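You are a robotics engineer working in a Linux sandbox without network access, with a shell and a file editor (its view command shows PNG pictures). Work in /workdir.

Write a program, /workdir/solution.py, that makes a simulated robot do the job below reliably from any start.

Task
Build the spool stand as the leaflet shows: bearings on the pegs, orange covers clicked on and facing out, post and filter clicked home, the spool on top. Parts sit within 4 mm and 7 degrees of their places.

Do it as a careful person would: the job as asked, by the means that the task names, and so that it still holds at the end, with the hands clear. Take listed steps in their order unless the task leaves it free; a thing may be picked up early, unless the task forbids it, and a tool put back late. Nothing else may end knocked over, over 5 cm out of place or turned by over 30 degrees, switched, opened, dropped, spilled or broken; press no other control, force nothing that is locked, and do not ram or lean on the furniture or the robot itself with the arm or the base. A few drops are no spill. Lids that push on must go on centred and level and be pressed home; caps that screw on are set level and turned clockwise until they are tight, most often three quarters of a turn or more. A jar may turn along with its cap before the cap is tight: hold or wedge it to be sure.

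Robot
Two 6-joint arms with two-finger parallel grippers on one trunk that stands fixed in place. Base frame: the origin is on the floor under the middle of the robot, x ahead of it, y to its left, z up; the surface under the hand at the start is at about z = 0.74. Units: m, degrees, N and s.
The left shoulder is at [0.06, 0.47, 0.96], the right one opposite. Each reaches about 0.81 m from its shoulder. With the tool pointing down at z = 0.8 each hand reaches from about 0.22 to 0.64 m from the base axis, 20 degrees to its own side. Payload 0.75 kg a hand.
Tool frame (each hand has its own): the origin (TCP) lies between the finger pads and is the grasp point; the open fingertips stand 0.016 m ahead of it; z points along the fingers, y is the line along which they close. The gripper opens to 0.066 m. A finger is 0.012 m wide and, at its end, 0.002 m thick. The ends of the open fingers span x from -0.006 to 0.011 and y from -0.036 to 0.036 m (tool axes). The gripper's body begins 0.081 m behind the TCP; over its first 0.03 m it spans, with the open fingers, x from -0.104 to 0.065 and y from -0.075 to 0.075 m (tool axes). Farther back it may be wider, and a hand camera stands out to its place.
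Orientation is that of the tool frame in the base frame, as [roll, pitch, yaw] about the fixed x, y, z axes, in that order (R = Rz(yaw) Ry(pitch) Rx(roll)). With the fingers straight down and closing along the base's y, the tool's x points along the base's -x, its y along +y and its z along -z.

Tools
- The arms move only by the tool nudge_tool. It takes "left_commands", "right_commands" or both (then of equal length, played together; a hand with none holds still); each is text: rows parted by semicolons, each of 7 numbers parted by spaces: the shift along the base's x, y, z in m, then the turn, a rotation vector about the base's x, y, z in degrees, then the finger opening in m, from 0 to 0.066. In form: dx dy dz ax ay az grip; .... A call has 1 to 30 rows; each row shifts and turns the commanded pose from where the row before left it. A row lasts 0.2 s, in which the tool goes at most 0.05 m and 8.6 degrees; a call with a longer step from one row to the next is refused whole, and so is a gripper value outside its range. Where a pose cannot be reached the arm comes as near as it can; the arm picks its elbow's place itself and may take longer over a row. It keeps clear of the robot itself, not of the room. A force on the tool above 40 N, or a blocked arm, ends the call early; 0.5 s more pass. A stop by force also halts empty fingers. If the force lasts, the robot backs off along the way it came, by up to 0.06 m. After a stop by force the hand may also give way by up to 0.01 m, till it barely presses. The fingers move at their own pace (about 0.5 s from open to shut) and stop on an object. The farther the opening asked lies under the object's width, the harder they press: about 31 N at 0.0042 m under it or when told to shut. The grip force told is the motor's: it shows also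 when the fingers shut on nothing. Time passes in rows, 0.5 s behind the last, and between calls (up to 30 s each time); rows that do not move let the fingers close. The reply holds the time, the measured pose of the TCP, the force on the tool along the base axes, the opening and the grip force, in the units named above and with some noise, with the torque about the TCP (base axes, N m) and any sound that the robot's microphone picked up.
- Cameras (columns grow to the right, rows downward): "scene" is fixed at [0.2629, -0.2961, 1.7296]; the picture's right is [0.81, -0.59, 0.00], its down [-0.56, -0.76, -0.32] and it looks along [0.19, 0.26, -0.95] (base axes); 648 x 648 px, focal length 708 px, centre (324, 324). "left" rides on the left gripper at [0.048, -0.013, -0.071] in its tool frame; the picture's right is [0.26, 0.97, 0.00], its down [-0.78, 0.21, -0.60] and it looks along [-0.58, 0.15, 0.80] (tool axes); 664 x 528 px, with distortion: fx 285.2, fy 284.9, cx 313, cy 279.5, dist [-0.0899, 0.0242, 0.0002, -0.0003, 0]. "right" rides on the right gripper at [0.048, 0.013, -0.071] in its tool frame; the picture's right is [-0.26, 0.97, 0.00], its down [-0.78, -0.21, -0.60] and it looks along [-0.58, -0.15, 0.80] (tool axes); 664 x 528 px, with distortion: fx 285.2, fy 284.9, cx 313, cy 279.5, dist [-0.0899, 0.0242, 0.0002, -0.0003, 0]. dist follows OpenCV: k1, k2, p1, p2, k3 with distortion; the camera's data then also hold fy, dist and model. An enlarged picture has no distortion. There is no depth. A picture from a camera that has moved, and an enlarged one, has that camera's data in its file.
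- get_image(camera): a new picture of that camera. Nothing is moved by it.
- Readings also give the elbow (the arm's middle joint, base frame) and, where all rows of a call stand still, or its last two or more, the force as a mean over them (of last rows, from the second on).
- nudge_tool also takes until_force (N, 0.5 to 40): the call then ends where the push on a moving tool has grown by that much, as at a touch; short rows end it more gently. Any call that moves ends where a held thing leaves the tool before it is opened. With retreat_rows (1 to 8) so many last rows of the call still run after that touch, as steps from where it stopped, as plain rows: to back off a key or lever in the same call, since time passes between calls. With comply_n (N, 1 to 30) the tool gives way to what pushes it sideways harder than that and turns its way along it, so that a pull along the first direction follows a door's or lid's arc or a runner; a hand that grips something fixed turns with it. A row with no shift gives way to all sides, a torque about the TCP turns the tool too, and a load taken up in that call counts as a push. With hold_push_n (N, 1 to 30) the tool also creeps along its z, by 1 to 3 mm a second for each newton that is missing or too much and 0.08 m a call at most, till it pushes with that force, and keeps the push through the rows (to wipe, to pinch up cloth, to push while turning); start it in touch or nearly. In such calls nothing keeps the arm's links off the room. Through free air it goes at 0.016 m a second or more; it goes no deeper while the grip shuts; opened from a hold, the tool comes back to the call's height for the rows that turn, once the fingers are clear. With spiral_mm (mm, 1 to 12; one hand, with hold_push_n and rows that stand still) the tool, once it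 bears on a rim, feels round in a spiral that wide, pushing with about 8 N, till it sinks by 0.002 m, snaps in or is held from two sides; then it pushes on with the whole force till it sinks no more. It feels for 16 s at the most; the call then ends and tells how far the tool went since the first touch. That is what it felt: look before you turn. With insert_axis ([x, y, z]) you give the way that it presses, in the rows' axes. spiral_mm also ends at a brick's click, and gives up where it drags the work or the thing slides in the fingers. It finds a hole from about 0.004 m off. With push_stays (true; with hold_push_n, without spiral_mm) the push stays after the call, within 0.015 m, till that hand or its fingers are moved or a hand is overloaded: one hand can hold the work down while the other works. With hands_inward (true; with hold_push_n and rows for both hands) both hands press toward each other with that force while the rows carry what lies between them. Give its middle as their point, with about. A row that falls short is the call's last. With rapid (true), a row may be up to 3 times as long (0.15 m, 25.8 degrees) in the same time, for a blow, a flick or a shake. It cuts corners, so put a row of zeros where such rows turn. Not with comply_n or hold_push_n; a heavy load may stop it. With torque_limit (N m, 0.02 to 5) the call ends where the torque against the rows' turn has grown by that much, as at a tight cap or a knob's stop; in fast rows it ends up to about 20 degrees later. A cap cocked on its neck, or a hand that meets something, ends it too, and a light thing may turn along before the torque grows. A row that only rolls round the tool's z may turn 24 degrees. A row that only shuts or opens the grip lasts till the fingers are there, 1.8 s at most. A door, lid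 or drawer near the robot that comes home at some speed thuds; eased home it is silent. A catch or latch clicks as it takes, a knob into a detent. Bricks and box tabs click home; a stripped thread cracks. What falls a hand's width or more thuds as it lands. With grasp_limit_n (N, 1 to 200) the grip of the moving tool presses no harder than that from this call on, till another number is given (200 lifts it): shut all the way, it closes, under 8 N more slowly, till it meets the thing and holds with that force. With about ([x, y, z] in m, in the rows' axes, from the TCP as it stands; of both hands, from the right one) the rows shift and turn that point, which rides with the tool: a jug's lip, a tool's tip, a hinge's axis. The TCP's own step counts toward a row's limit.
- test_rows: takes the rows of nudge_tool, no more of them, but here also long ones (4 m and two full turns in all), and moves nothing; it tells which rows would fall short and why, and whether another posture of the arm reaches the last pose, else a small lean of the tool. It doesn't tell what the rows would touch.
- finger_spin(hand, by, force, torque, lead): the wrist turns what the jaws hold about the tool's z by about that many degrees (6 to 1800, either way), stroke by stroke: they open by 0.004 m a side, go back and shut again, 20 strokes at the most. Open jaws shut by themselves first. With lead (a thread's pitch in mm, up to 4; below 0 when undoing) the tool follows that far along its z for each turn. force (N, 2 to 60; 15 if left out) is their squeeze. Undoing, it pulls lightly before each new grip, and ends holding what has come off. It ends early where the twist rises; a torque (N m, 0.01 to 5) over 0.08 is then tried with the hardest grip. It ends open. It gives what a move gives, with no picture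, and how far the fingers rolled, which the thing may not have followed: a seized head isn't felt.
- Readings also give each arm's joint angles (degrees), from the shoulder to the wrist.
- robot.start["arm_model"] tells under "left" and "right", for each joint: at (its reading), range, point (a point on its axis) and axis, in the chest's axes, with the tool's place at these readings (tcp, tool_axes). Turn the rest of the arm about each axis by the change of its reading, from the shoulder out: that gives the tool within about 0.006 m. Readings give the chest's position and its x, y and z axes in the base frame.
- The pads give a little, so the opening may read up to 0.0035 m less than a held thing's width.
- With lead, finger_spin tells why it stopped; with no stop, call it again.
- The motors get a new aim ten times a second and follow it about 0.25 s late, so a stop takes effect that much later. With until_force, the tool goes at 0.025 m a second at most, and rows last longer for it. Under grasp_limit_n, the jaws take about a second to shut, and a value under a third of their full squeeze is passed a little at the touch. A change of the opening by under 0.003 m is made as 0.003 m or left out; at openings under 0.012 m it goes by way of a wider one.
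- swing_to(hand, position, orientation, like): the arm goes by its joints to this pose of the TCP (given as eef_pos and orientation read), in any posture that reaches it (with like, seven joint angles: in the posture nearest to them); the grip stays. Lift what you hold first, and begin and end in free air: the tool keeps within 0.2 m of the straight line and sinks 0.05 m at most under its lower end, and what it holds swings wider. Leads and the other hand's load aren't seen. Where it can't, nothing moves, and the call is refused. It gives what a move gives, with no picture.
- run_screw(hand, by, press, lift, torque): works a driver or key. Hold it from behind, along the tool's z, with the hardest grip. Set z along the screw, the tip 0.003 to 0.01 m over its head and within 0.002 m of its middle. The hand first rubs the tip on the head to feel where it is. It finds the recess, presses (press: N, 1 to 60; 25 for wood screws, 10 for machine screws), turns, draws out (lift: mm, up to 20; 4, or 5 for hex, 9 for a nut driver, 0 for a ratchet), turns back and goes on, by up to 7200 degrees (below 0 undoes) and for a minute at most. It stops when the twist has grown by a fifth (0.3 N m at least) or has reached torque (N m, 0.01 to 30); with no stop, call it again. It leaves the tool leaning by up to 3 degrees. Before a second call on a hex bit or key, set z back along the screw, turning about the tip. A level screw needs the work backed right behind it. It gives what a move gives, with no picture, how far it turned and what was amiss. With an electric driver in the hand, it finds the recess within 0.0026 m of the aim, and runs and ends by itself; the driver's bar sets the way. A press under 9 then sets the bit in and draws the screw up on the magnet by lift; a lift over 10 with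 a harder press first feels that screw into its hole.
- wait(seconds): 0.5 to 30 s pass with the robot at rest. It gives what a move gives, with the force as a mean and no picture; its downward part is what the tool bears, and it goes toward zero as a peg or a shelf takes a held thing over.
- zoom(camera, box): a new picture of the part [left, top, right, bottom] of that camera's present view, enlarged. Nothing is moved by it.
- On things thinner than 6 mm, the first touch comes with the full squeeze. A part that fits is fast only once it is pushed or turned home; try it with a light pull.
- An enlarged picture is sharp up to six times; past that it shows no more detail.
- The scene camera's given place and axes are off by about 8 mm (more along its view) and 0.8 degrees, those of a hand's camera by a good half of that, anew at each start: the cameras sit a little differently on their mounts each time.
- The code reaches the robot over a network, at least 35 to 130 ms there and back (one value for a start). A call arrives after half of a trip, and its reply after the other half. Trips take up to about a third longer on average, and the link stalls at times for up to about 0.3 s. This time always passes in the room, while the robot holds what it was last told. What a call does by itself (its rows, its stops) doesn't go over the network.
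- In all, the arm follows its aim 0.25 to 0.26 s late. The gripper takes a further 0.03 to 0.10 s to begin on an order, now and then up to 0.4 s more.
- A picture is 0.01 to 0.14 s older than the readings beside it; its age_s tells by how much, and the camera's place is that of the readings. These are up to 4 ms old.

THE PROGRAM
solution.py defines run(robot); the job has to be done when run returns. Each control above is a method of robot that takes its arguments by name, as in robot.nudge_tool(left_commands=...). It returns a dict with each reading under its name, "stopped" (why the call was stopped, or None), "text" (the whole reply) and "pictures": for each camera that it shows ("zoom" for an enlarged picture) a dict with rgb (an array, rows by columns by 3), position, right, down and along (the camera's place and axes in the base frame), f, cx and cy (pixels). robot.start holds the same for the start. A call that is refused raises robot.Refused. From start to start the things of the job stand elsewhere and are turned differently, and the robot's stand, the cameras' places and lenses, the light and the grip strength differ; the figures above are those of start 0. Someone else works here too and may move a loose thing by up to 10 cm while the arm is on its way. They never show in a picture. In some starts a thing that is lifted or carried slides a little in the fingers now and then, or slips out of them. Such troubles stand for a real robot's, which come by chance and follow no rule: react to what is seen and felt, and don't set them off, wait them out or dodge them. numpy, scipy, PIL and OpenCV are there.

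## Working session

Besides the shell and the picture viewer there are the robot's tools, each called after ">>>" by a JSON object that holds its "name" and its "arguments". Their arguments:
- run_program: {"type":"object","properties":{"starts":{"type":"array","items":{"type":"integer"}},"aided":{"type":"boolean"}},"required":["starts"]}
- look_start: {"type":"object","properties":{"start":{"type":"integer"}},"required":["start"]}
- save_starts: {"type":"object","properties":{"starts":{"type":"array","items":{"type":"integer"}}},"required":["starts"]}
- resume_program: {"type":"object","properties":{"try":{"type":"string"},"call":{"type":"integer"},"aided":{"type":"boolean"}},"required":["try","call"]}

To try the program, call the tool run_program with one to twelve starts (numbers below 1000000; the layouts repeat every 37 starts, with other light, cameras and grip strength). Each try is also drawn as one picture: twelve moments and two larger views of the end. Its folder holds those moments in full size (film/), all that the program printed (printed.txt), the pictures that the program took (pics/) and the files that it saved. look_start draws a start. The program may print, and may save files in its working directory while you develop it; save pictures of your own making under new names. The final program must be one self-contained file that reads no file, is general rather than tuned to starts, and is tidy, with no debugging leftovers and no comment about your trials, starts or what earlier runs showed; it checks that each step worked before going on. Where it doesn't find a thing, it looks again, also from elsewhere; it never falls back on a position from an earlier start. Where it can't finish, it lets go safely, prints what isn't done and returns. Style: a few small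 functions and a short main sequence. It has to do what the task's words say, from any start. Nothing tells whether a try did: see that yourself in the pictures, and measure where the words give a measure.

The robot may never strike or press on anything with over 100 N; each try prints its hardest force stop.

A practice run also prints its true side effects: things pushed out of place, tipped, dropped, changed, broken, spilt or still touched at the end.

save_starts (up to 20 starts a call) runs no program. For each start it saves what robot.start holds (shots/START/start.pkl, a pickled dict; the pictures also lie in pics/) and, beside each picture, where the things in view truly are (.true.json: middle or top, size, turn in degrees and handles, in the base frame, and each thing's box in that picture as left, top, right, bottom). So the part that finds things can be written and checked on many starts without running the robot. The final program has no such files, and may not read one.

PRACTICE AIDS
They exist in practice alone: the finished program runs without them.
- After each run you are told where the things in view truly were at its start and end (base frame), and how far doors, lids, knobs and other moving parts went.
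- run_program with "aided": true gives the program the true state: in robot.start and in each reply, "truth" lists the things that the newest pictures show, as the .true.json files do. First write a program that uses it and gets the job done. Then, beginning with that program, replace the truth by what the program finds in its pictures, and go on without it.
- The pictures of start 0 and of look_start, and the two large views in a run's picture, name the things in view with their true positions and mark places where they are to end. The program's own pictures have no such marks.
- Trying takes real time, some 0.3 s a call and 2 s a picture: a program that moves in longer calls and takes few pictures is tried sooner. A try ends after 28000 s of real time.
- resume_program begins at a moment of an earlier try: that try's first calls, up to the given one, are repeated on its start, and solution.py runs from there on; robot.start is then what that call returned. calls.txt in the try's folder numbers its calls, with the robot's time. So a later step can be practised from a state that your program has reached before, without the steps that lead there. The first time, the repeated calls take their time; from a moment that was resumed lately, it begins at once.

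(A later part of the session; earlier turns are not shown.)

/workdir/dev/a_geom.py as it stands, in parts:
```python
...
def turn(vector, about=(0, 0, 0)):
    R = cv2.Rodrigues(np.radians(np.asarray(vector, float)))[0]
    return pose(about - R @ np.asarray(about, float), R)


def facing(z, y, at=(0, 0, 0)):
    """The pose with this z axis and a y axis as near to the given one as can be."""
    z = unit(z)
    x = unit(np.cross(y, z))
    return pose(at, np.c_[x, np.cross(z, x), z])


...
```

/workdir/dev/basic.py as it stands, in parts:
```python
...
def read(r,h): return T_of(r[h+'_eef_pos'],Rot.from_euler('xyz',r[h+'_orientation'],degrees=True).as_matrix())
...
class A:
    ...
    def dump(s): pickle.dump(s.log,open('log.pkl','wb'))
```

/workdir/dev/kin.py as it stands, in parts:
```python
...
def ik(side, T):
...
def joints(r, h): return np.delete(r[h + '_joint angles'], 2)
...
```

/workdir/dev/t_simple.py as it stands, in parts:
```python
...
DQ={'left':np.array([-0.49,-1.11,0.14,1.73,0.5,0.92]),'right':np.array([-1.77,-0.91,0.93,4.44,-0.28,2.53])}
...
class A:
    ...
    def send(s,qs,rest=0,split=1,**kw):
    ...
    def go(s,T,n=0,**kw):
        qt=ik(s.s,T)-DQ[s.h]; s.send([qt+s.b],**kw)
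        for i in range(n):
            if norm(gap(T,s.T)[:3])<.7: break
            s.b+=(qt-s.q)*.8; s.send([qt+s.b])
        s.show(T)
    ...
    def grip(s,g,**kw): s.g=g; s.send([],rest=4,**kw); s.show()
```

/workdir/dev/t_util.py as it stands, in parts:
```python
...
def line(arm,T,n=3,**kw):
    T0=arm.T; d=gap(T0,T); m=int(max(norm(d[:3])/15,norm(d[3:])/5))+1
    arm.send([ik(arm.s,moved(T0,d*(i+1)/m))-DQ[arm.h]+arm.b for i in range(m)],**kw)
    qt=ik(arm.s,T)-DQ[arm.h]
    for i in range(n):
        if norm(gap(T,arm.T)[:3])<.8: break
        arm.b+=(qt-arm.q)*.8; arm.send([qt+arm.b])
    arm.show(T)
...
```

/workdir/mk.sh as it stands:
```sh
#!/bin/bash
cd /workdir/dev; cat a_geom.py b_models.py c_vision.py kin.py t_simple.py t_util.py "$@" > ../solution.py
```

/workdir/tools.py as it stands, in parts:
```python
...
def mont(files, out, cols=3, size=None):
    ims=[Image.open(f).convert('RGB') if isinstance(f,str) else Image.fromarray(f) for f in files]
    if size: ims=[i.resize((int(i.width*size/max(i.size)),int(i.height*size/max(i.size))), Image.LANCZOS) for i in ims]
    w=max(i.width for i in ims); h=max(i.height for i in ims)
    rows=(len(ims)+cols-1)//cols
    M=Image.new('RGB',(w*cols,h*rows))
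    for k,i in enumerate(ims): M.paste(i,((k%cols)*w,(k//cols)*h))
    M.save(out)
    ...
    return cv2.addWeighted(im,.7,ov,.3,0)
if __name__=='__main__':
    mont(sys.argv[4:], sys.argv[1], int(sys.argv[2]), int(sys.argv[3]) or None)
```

View /workdir/v/a.png

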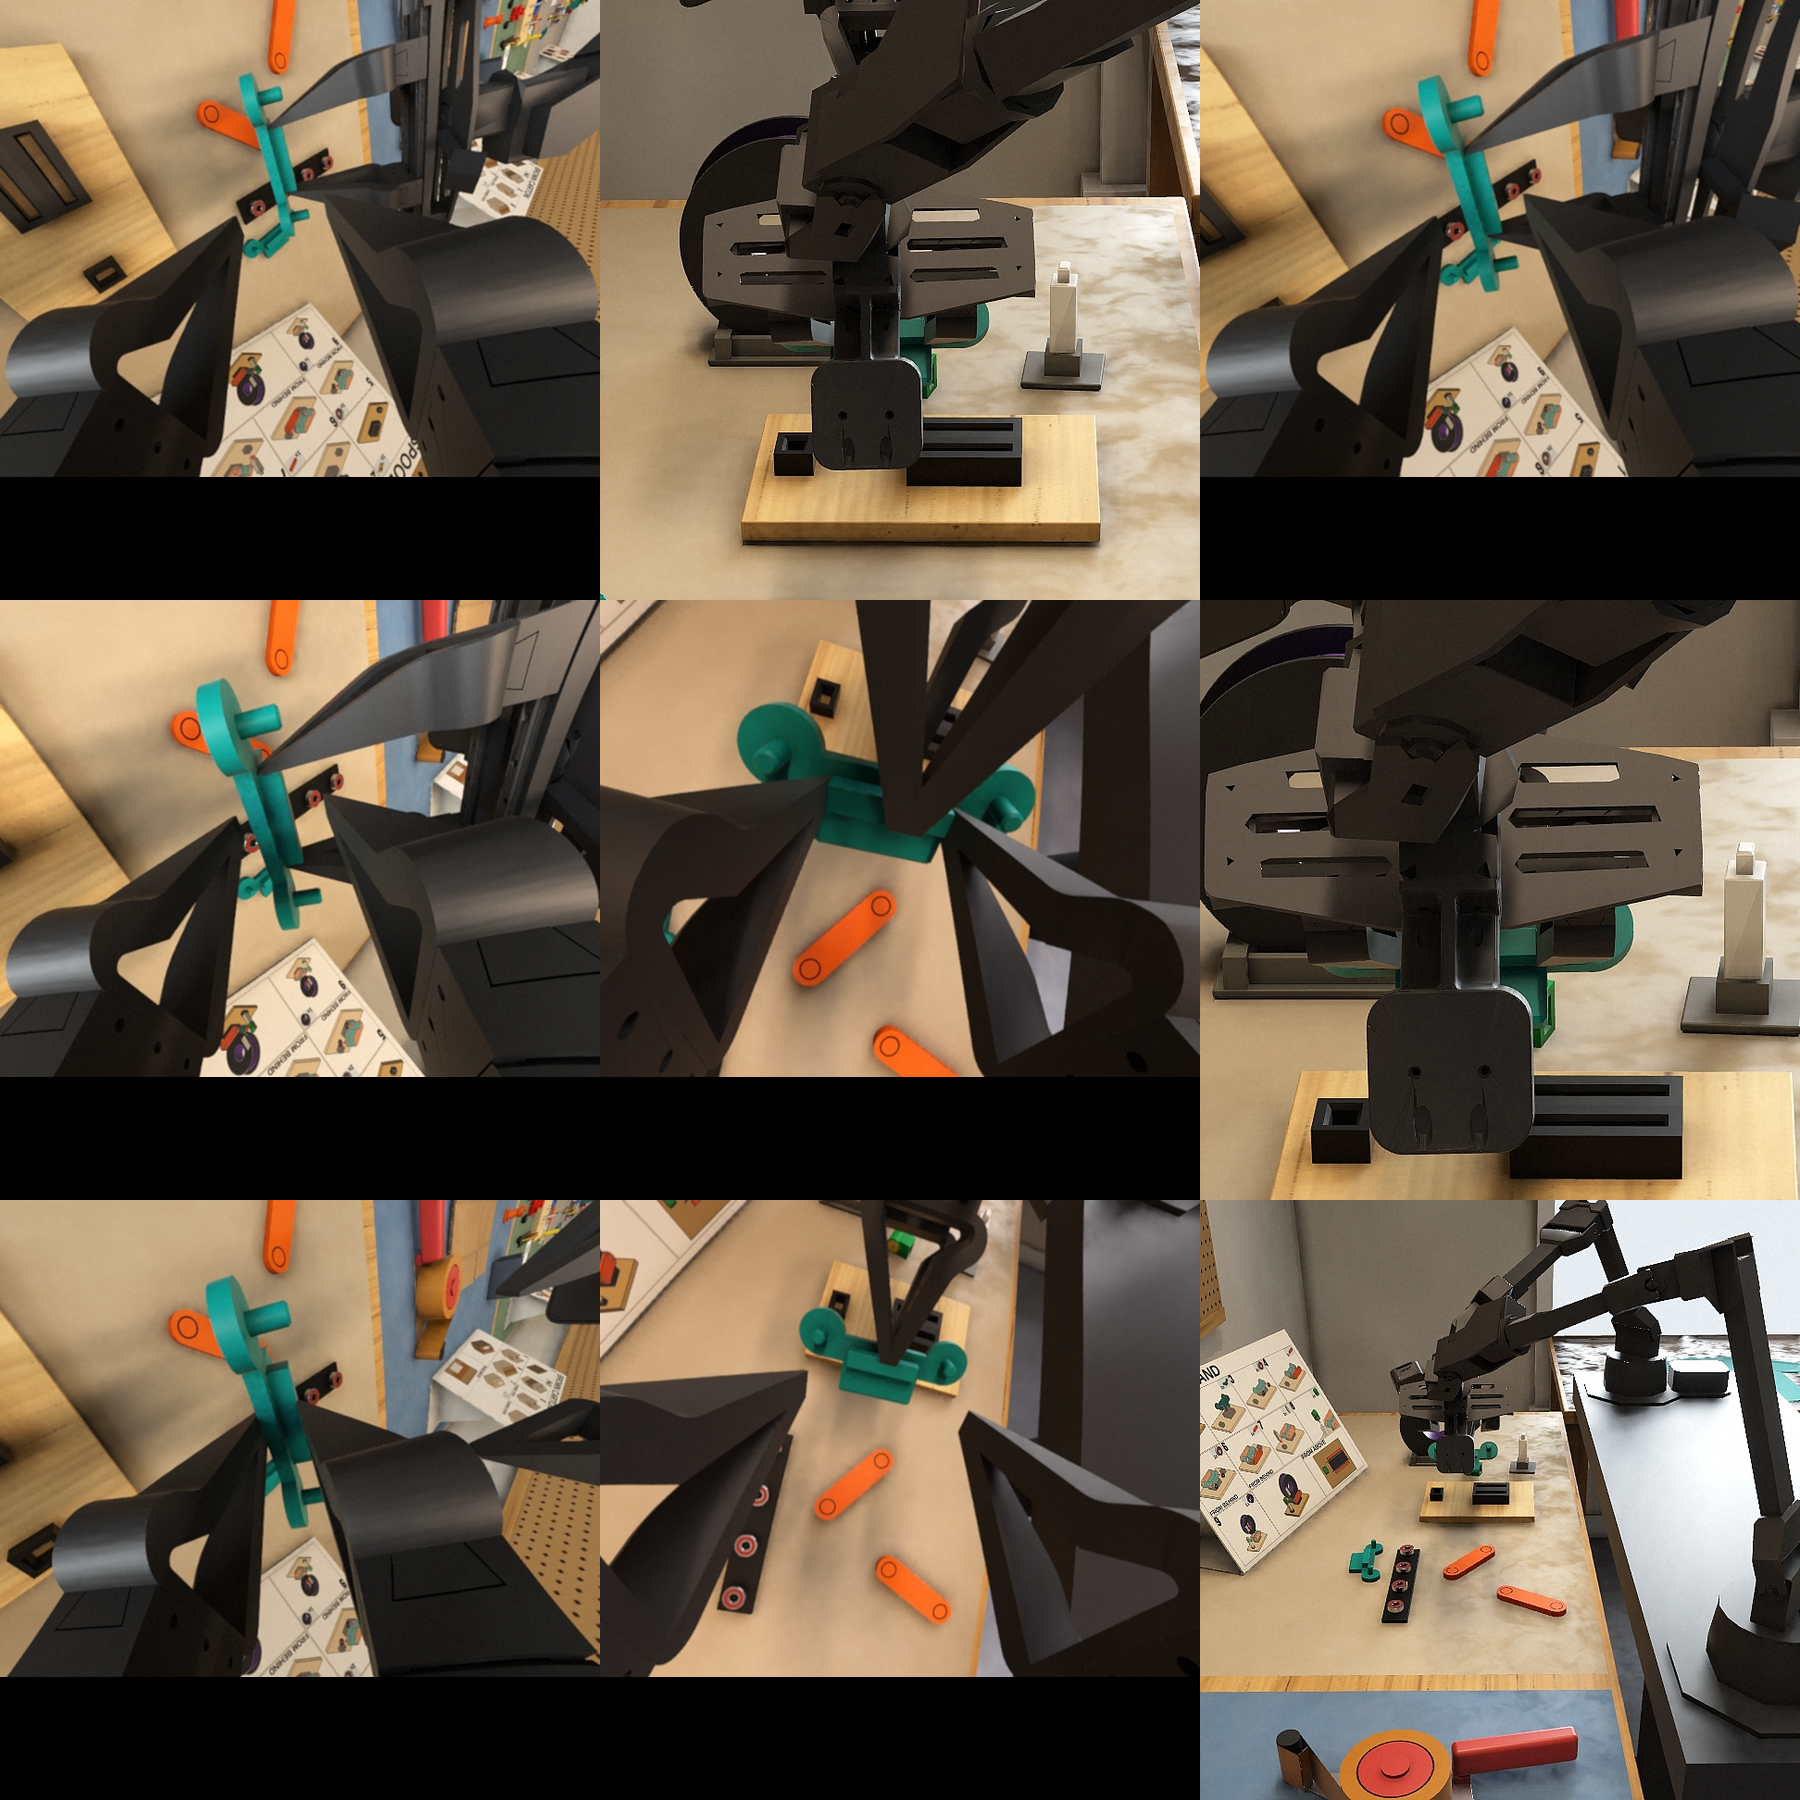

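```bash
cd /workdir; python3 tools.py v/a.png 2 664 runs/009_start11/pics/013_left.png runs/009_start11/pics/015_left.png; cat runs/009_start11/calls.txt | cut -c1-150 | head -20; cat runs/009_start11/pics/013_left.json
```

```text
1 2.4 s nudge_tool
2 4.2 s nudge_tool
3 5.0 s nudge_tool
4 5.8 s nudge_tool
5 6.6 s nudge_tool
6 7.6 s nudge_tool
7 8.4 s nudge_tool
8 9.5 s nudge_tool
9 10.5 s nudge_tool
10 12.1 s nudge_tool
11 12.2 s get_image
12 14.4 s nudge_tool
13 14.5 s get_image
14 18.1 s nudge_tool
15 18.9 s nudge_tool
16 19.8 s nudge_tool
17 20.6 s nudge_tool
18 23.6 s nudge_tool
19 24.4 s nudge_tool
20 25.2 s nudge_tool
{"position": [0.5004, 0.3094, 0.8335], "right": [-0.5603, 0.8282, 0.0039], "down": [0.6531, 0.439, 0.6171], "along": [0.5094, 0.3484, -0.7869], "f": 285.2, "cx": 313.0, "cy": 279.5, "fy": 284.9, "dist": [-0.0899, 0.0242, 0.0002, -0.0003, 0], "model": "radial", "age_s": 0.018}
```

View /workdir/v/a.png

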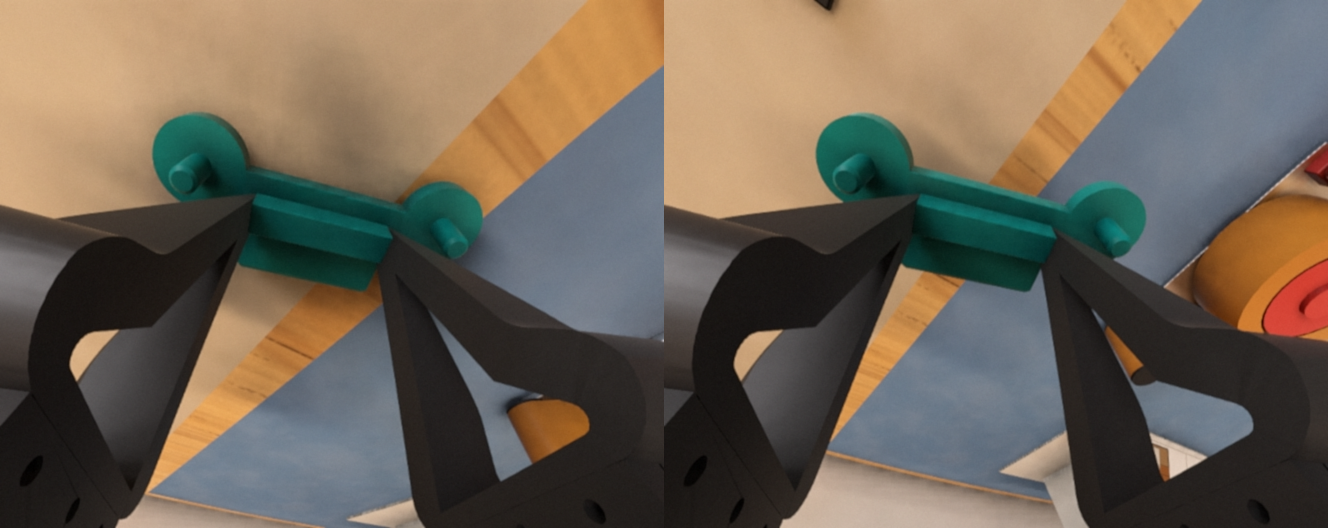

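```bash
cd /workdir; cat > dev/t2.py <<'E'
def run(robot):
    R=A(robot,'right'); rng=np.random.default_rng(0); rec=[]
    for at in ([480,-220,830],[350,-250,830]):
        T=facing(-Z,Y,at); R.go(T); q0=ik(1,T)
        for i in range(70):
            a=ik(1,R.cmd); tgt=q0+rng.uniform(-1,1,6)*[1,2,1.5,1.5,1.5,1.5] if i%3!=2 else a+rng.uniform(-1,1,6)*.05
            before=R.q; R.send([tgt],split=(1,4)[i//35],rest=0)
            rec.append((i//35,a,tgt,before,R.q,joints(R.last,'right'),R.last['right_ft_force']))
    pickle.dump(rec,open('rec.pkl','wb'))
E
./mk.sh t2.py
```

```text
(no output)
```

>>> {"name": "run_program", "arguments": {"starts": [11,3], "aided": true}}

```text
start 11: the program ran to its end; ended at 161 s after 142 calls; force stops 0; side effects: none; picture: runs/010_start11/film.png
truly, at the start (base frame, m): stand base middle [0.383, -0.115, 0.756], turned 89.0 degrees; roller frame middle [0.536, 0.338, 0.75], turned 112.0 degrees; ball bearing middle [0.49, 0.225, 0.755], turned -90.0 degrees; ball bearing middle [0.49, 0.173, 0.755], turned -90.0 degrees; roller frame middle [0.552, 0.086, 0.75], turned 94.0 degrees; ball bearing middle [0.49, 0.121, 0.755], turned -90.0 degrees; ball bearing middle [0.49, 0.069, 0.755], turned -90.0 degrees; small spool middle [0.47, -0.326, 0.817], turned -1.0 degrees; frame cover middle [0.392, 0.089, 0.744], turned 51.0 degrees; frame cover middle [0.302, 0.197, 0.744], turned 150.0 degrees; guide post middle [0.301, -0.276, 0.78], turned -96.0 degrees; dust filter middle [0.399, -0.254, 0.751], turned -16.0 degrees; post holder middle [0.301, -0.276, 0.749], turned -96.0 degrees; bearing rack middle [0.49, 0.147, 0.748], turned -90.0 degrees; spool chock middle [0.47, -0.326, 0.75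], turned -91.0 degrees
truly, at the end (base frame, m): stand base middle [0.383, -0.115, 0.756], turned 89.0 degrees; roller frame middle [0.536, 0.338, 0.75], turned 112.0 degrees; ball bearing middle [0.49, 0.225, 0.755], turned -90.0 degrees; ball bearing middle [0.49, 0.173, 0.755], turned -90.0 degrees; roller frame middle [0.552, 0.086, 0.75], turned 94.0 degrees; ball bearing middle [0.49, 0.121, 0.755], turned -90.0 degrees; ball bearing middle [0.49, 0.069, 0.755], turned -90.0 degrees; small spool middle [0.469, -0.326, 0.817], turned 146.0 degrees; frame cover middle [0.392, 0.089, 0.744], turned 51.0 degrees; frame cover middle [0.302, 0.197, 0.744], turned 150.0 degrees; guide post middle [0.301, -0.276, 0.78], turned -96.0 degrees; dust filter middle [0.399, -0.254, 0.751], turned -16.0 degrees; post holder middle [0.301, -0.276, 0.749], turned -96.0 degrees; spool chock middle [0.47, -0.326, 0.75], turned -91.0 degrees; bearing rack middle [0.49, 0.147, 0.748], turned -90.0 degrees; leaflet middle [0.759, -0.11, 0.873], turned -108.0 degrees

start 3: the program ran to its end; ended at 169 s after 142 calls; force stops 0; side effects: none; picture: runs/010_start3/film.png
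truly, at the start (base frame, m): stand base middle [0.433, -0.296, 0.756], turned -88.0 degrees; roller frame middle [0.624, -0.304, 0.75], turned -106.0 degrees; ball bearing middle [0.455, -0.033, 0.755], turned -69.0 degrees; ball bearing middle [0.473, -0.081, 0.755], turned -69.0 degrees; roller frame middle [0.499, 0.084, 0.75], turned -102.0 degrees; ball bearing middle [0.492, -0.13, 0.755], turned -69.0 degrees; ball bearing middle [0.51, -0.178, 0.755], turned -69.0 degrees; small spool middle [0.492, -0.521, 0.817], turned 27.0 degrees; frame cover middle [0.636, -0.058, 0.744], turned -87.0 degrees; frame cover middle [0.382, 0.157, 0.744], turned 70.0 degrees; guide post middle [0.372, -0.45, 0.78], turned -99.0 degrees; dust filter middle [0.31, -0.522, 0.751], turned 108.0 degrees; post holder middle [0.372, -0.45, 0.749], turned -99.0 degrees; spool chock middle [0.492, -0.521, 0.75], turned -63.0 degrees; bearing rack middle [0.482, -0.106, 0.748], turned -69.0 degrees
truly, at the end (base frame, m): stand base middle [0.433, -0.296, 0.756], turned -88.0 degrees; roller frame middle [0.624, -0.304, 0.75], turned -106.0 degrees; ball bearing middle [0.455, -0.033, 0.755], turned -69.0 degrees; ball bearing middle [0.473, -0.081, 0.755], turned -69.0 degrees; roller frame middle [0.499, 0.084, 0.75], turned -102.0 degrees; ball bearing middle [0.492, -0.13, 0.755], turned -69.0 degrees; ball bearing middle [0.51, -0.178, 0.755], turned -69.0 degrees; small spool middle [0.492, -0.521, 0.817], turned 27.0 degrees; frame cover middle [0.636, -0.058, 0.744], turned -87.0 degrees; frame cover middle [0.382, 0.157, 0.744], turned 70.0 degrees; guide post middle [0.372, -0.45, 0.78], turned -99.0 degrees; dust filter middle [0.31, -0.522, 0.751], turned 108.0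 degrees; bearing rack middle [0.482, -0.106, 0.748], turned -69.0 degrees; post holder middle [0.372, -0.45, 0.749], turned -99.0 degrees; spool chock middle [0.492, -0.521, 0.75], turned -63.0 degrees
```

```bash
cd /workdir; cat > v/fr.py <<'E'
import pickle,numpy as np,matplotlib; matplotlib.use('Agg'); import matplotlib.pyplot as plt
fig,ax=plt.subplots(4,6,figsize=(20,13))
for k,s in enumerate((11,3)):
    rec=pickle.load(open(f'runs/010_start{s}/rec.pkl','rb'))
    for half in (0,1):
        R=rec[70*half:70*half+70]
        g,a,t,b,q=[np.array([r[i] for r in R]) for i in range(5)]
        for j in range(6):
            ax[2*k+half,j].scatter((t-b)[:,j],(t-q)[:,j],c=['r' if i%3==2 else 'bg'[g[i]] for i in range(70)],s=14); ax[2*k+half,j].grid()
plt.tight_layout(); plt.savefig('v/a.png',dpi=90)
E
python3 v/fr.py
```

```text
Traceback (most recent call last):
  File "/workdir/v/fr.py", line 1, in <module>
    import pickle,numpy as np,matplotlib; matplotlib.use('Agg'); import matplotlib.pyplot as plt
    ^^^^^^^^^^^^^^^^^^^^^^^^^^^^^^^^^^^^
ModuleNotFoundError: No module named 'matplotlib'
```

View /workdir/v/a.png

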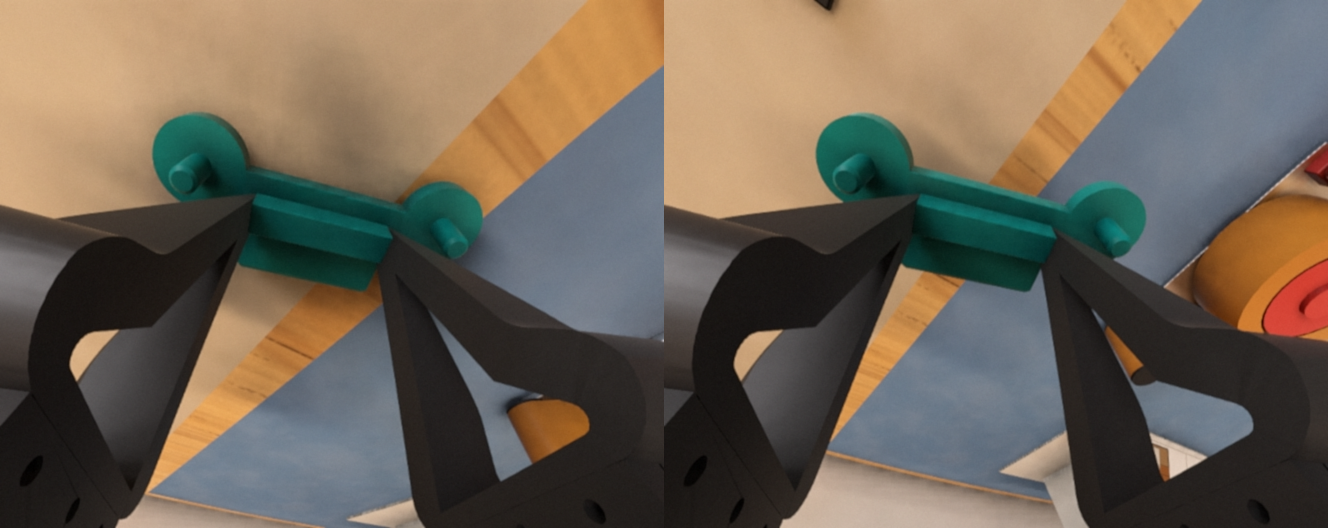

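```bash
cd /workdir; cat >> tools.py <<'E'
def scat(x,y,c=None,size=(300,280),title='',line=False):
    im=np.full((size[1],size[0],3),255,np.uint8); x=np.asarray(x,float); y=np.asarray(y,float)
    x0,x1,y0,y1=x.min(),x.max()+1e-9,y.min(),y.max()+1e-9
    P=lambda a,b:(int(35+(a-x0)/(x1-x0)*(size[0]-45)),int(size[1]-20-(b-y0)/(y1-y0)*(size[1]-35)))
    for lo,hi,k in((x0,x1,0),(y0,y1,1)):
        st=10**np.floor(np.log10((hi-lo)/2.5)); st*=1 if (hi-lo)/st<8 else 2 if (hi-lo)/st<16 else 5
        for t in np.arange(np.ceil(lo/st)*st,hi,st):
            a,b=(P(t,y0),P(t,y1)) if k==0 else (P(x0,t),P(x1,t))
            cv2.line(im,a,b,(150,150,150) if abs(t)<1e-9 else (225,225,225)); cv2.putText(im,'%g'%round(t,4),(a[0]-8,a[1]+14) if k==0 else (0,a[1]+4),0,.35,(0,0,0))
    for i,(a,b) in enumerate(zip(x,y)):
        cv2.circle(im,P(a,b),2,{'r':(255,0,0),'g':(0,160,0),'b':(0,0,255),'k':(0,0,0)}[c[i] if c else 'b'],-1)
        if line and i: cv2.line(im,P(x[i-1],y[i-1]),P(a,b),(150,150,255))
    cv2.putText(im,title,(40,10),0,.4,(0,0,0)); return im
E
python3 - <<'E'
s=open('/workdir/tools.py').read()
a=s.index("if __name__"); b=s.index("def scat")
open('/workdir/tools.py','w').write(s[:a]+s[b:]+s[a:b])
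E
cat > v/fr.py <<'E'
import pickle,numpy as np,sys; sys.path.insert(0,'.')
from tools import *
ims=[]
for k,s in enumerate((11,3)):
    rec=pickle.load(open(f'runs/010_start{s}/rec.pkl','rb'))
    for half in (0,1):
        R=rec[70*half:70*half+70]
        g,a,t,b,q=[np.array([r[i] for r in R]) for i in range(5)]
        for j in range(6):
            ims.append(scat((t-b)[:,j],(t-q)[:,j],c=['r' if i%3==2 else 'bg'[g[i]] for i in range(70)]))
mont(ims,'v/a.png',6)
E
python3 v/fr.py
```

```text
(no output)
```

View /workdir/v/a.png

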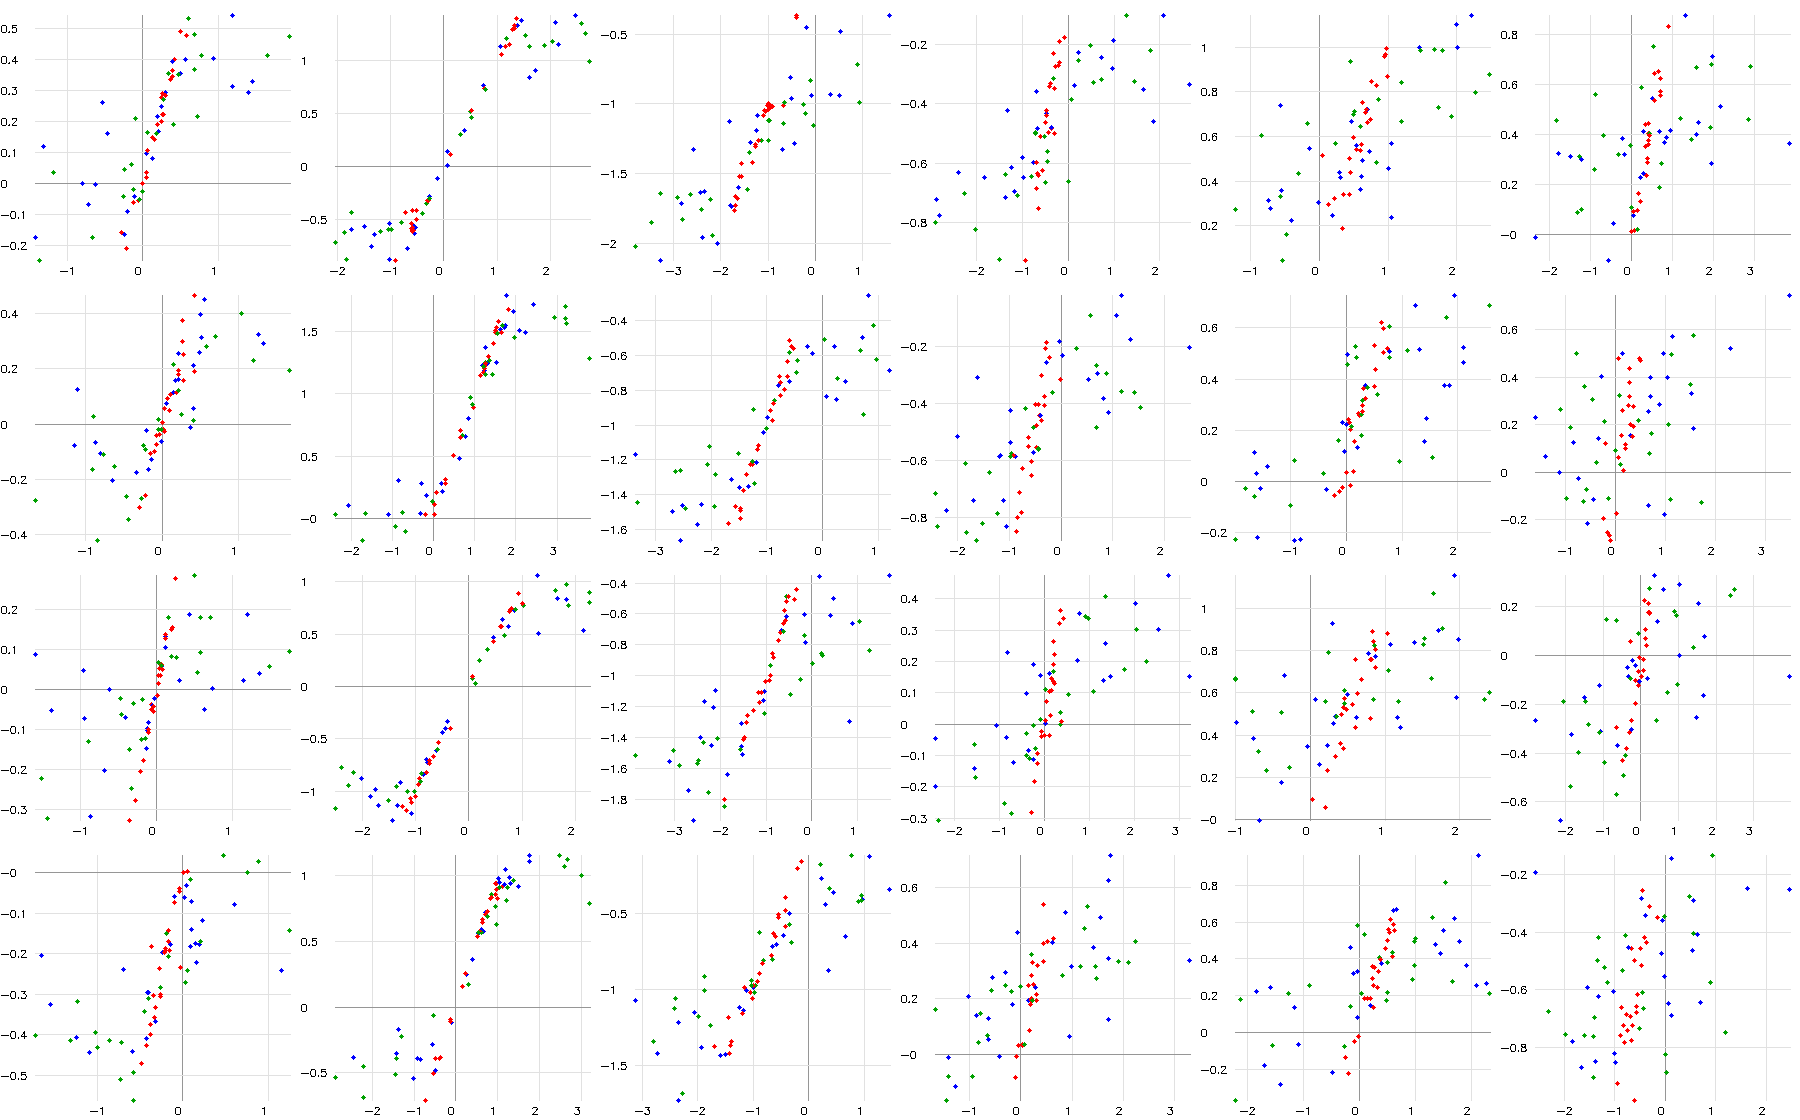

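```bash
cd /workdir; cat > v/fr2.py <<'E'
import pickle,numpy as np,sys; sys.path.insert(0,'.')
from scipy.optimize import least_squares
from tools import *
np.set_printoptions(suppress=True,precision=2,linewidth=170)
ims=[]
for k,s in enumerate((11,3)):
    rec=pickle.load(open(f'runs/010_start{s}/rec.pkl','rb'))
    for half in (0,1):
        R=rec[70*half:70*half+70]
        g,a,t,b,q=[np.array([r[i] for r in R]) for i in range(5)]
        out=[]; red=np.arange(70)%3==2
        for j in range(6):
            f=lambda p: np.clip(b[:,j],t[:,j]-p[0]-p[1],t[:,j]-p[0]+p[1])-q[:,j]
            p=least_squares(lambda p:f(p)[~red],[np.mean((t-q)[:,j]),.2]).x
            out.append([*p,f(p)[~red].std(),(q-b)[red,j].std(),np.corrcoef(f(p)[~red][1:],f(p)[~red][:-1])[0,1]])
            ims.append(scat(t[~red,j],f(p)[~red]))
        print(s,half); print(np.array(out).T)
mont(ims,'v/a.png',6)
E
python3 v/fr2.py
```

```text
11 0
[[ 0.18  0.27 -1.33 -0.47  0.59  0.37]
 [ 0.2   0.92  0.41  0.17  0.2   0.12]
 [ 0.1   0.12  0.23  0.13  0.21  0.17]
 [ 0.04  0.08  0.09  0.07  0.12  0.07]
 [-0.    0.08  0.43  0.11 -0.02  0.01]]
11 1
[[ 0.04  0.82 -1.   -0.46  0.24  0.19]
 [ 0.19  0.75  0.37  0.19  0.2   0.08]
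 [ 0.12  0.12  0.15  0.13  0.19  0.22]
 [ 0.06  0.08  0.06  0.11  0.1   0.15]
 [ 0.09  0.34  0.19  0.22 -0.1   0.02]]
3 0
[[-0.   -0.11 -1.12  0.08  0.61 -0.1 ]
 [ 0.1   0.91  0.38  0.15  0.14  0.17]
 [ 0.09  0.12  0.21  0.13  0.19  0.19]
 [ 0.02  0.06  0.07  0.09  0.11  0.12]
 [ 0.17  0.31  0.22 -0.15 -0.01  0.07]]
3 1
[[-0.25  0.29 -0.84  0.25  0.29 -0.56]
 [ 0.13  0.68  0.43  0.13  0.17  0.09]
 [ 0.08  0.12  0.19  0.14  0.22  0.19]
 [ 0.06  0.06  0.1   0.08  0.07  0.13]
 [ 0.21 -0.   -0.04 -0.07 -0.04  0.11]]
```

View /workdir/v/a.png

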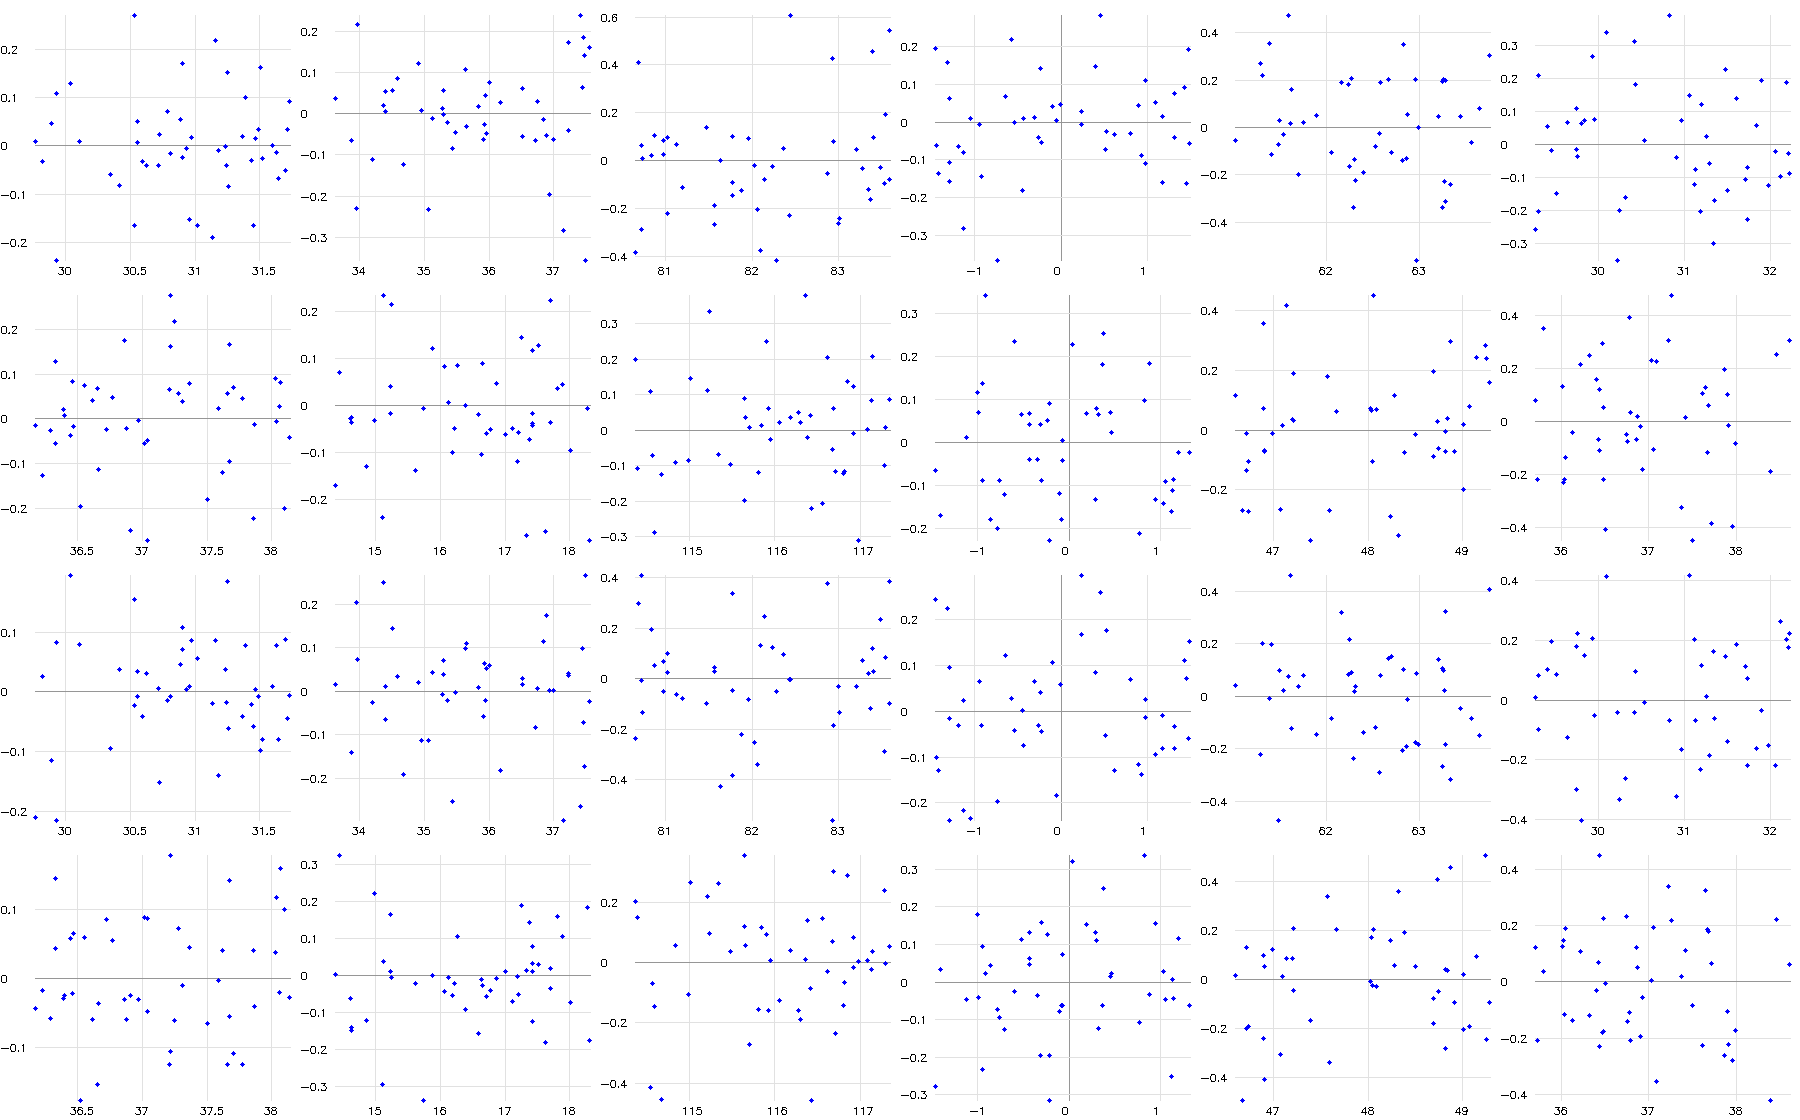

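```bash
cd /workdir; cat > dev/t3.py <<'E'
def run(robot):
    for h in DQ: DQ[h]*=0
    L,R=A(robot,'left'),A(robot,'right'); rec=[]
    def snap(a,tag):
        r=robot.zoom(camera=a.h,box=[0,0,664,528]); rec.append((tag,a.h,{k:v for k,v in a.last.items() if k not in('pictures','text')},r['pictures']['zoom'],r.get('truth')))
    for a in (L,R):
        for y,x,p in((130,330,3),(130,400,30),(400,400,30),(400,330,3)):
            a.go(turn([0,-p,0],[x,-a.s*y,1020])@facing(-Z,Y,[x,-a.s*y,1020])); snap(a,'survey')
        a.go(facing(-Z,Y,[400,-a.s*200,1000]))
        for g in (66,45,25):
            a.grip(g); snap(a,'finger')
        a.g=66; a.go(facing(-Z,Y,[330,-a.s*400,1050]))
    pickle.dump(rec,open('rec.pkl','wb'))
E
./mk.sh t3.py
```

```text
(no output)
```

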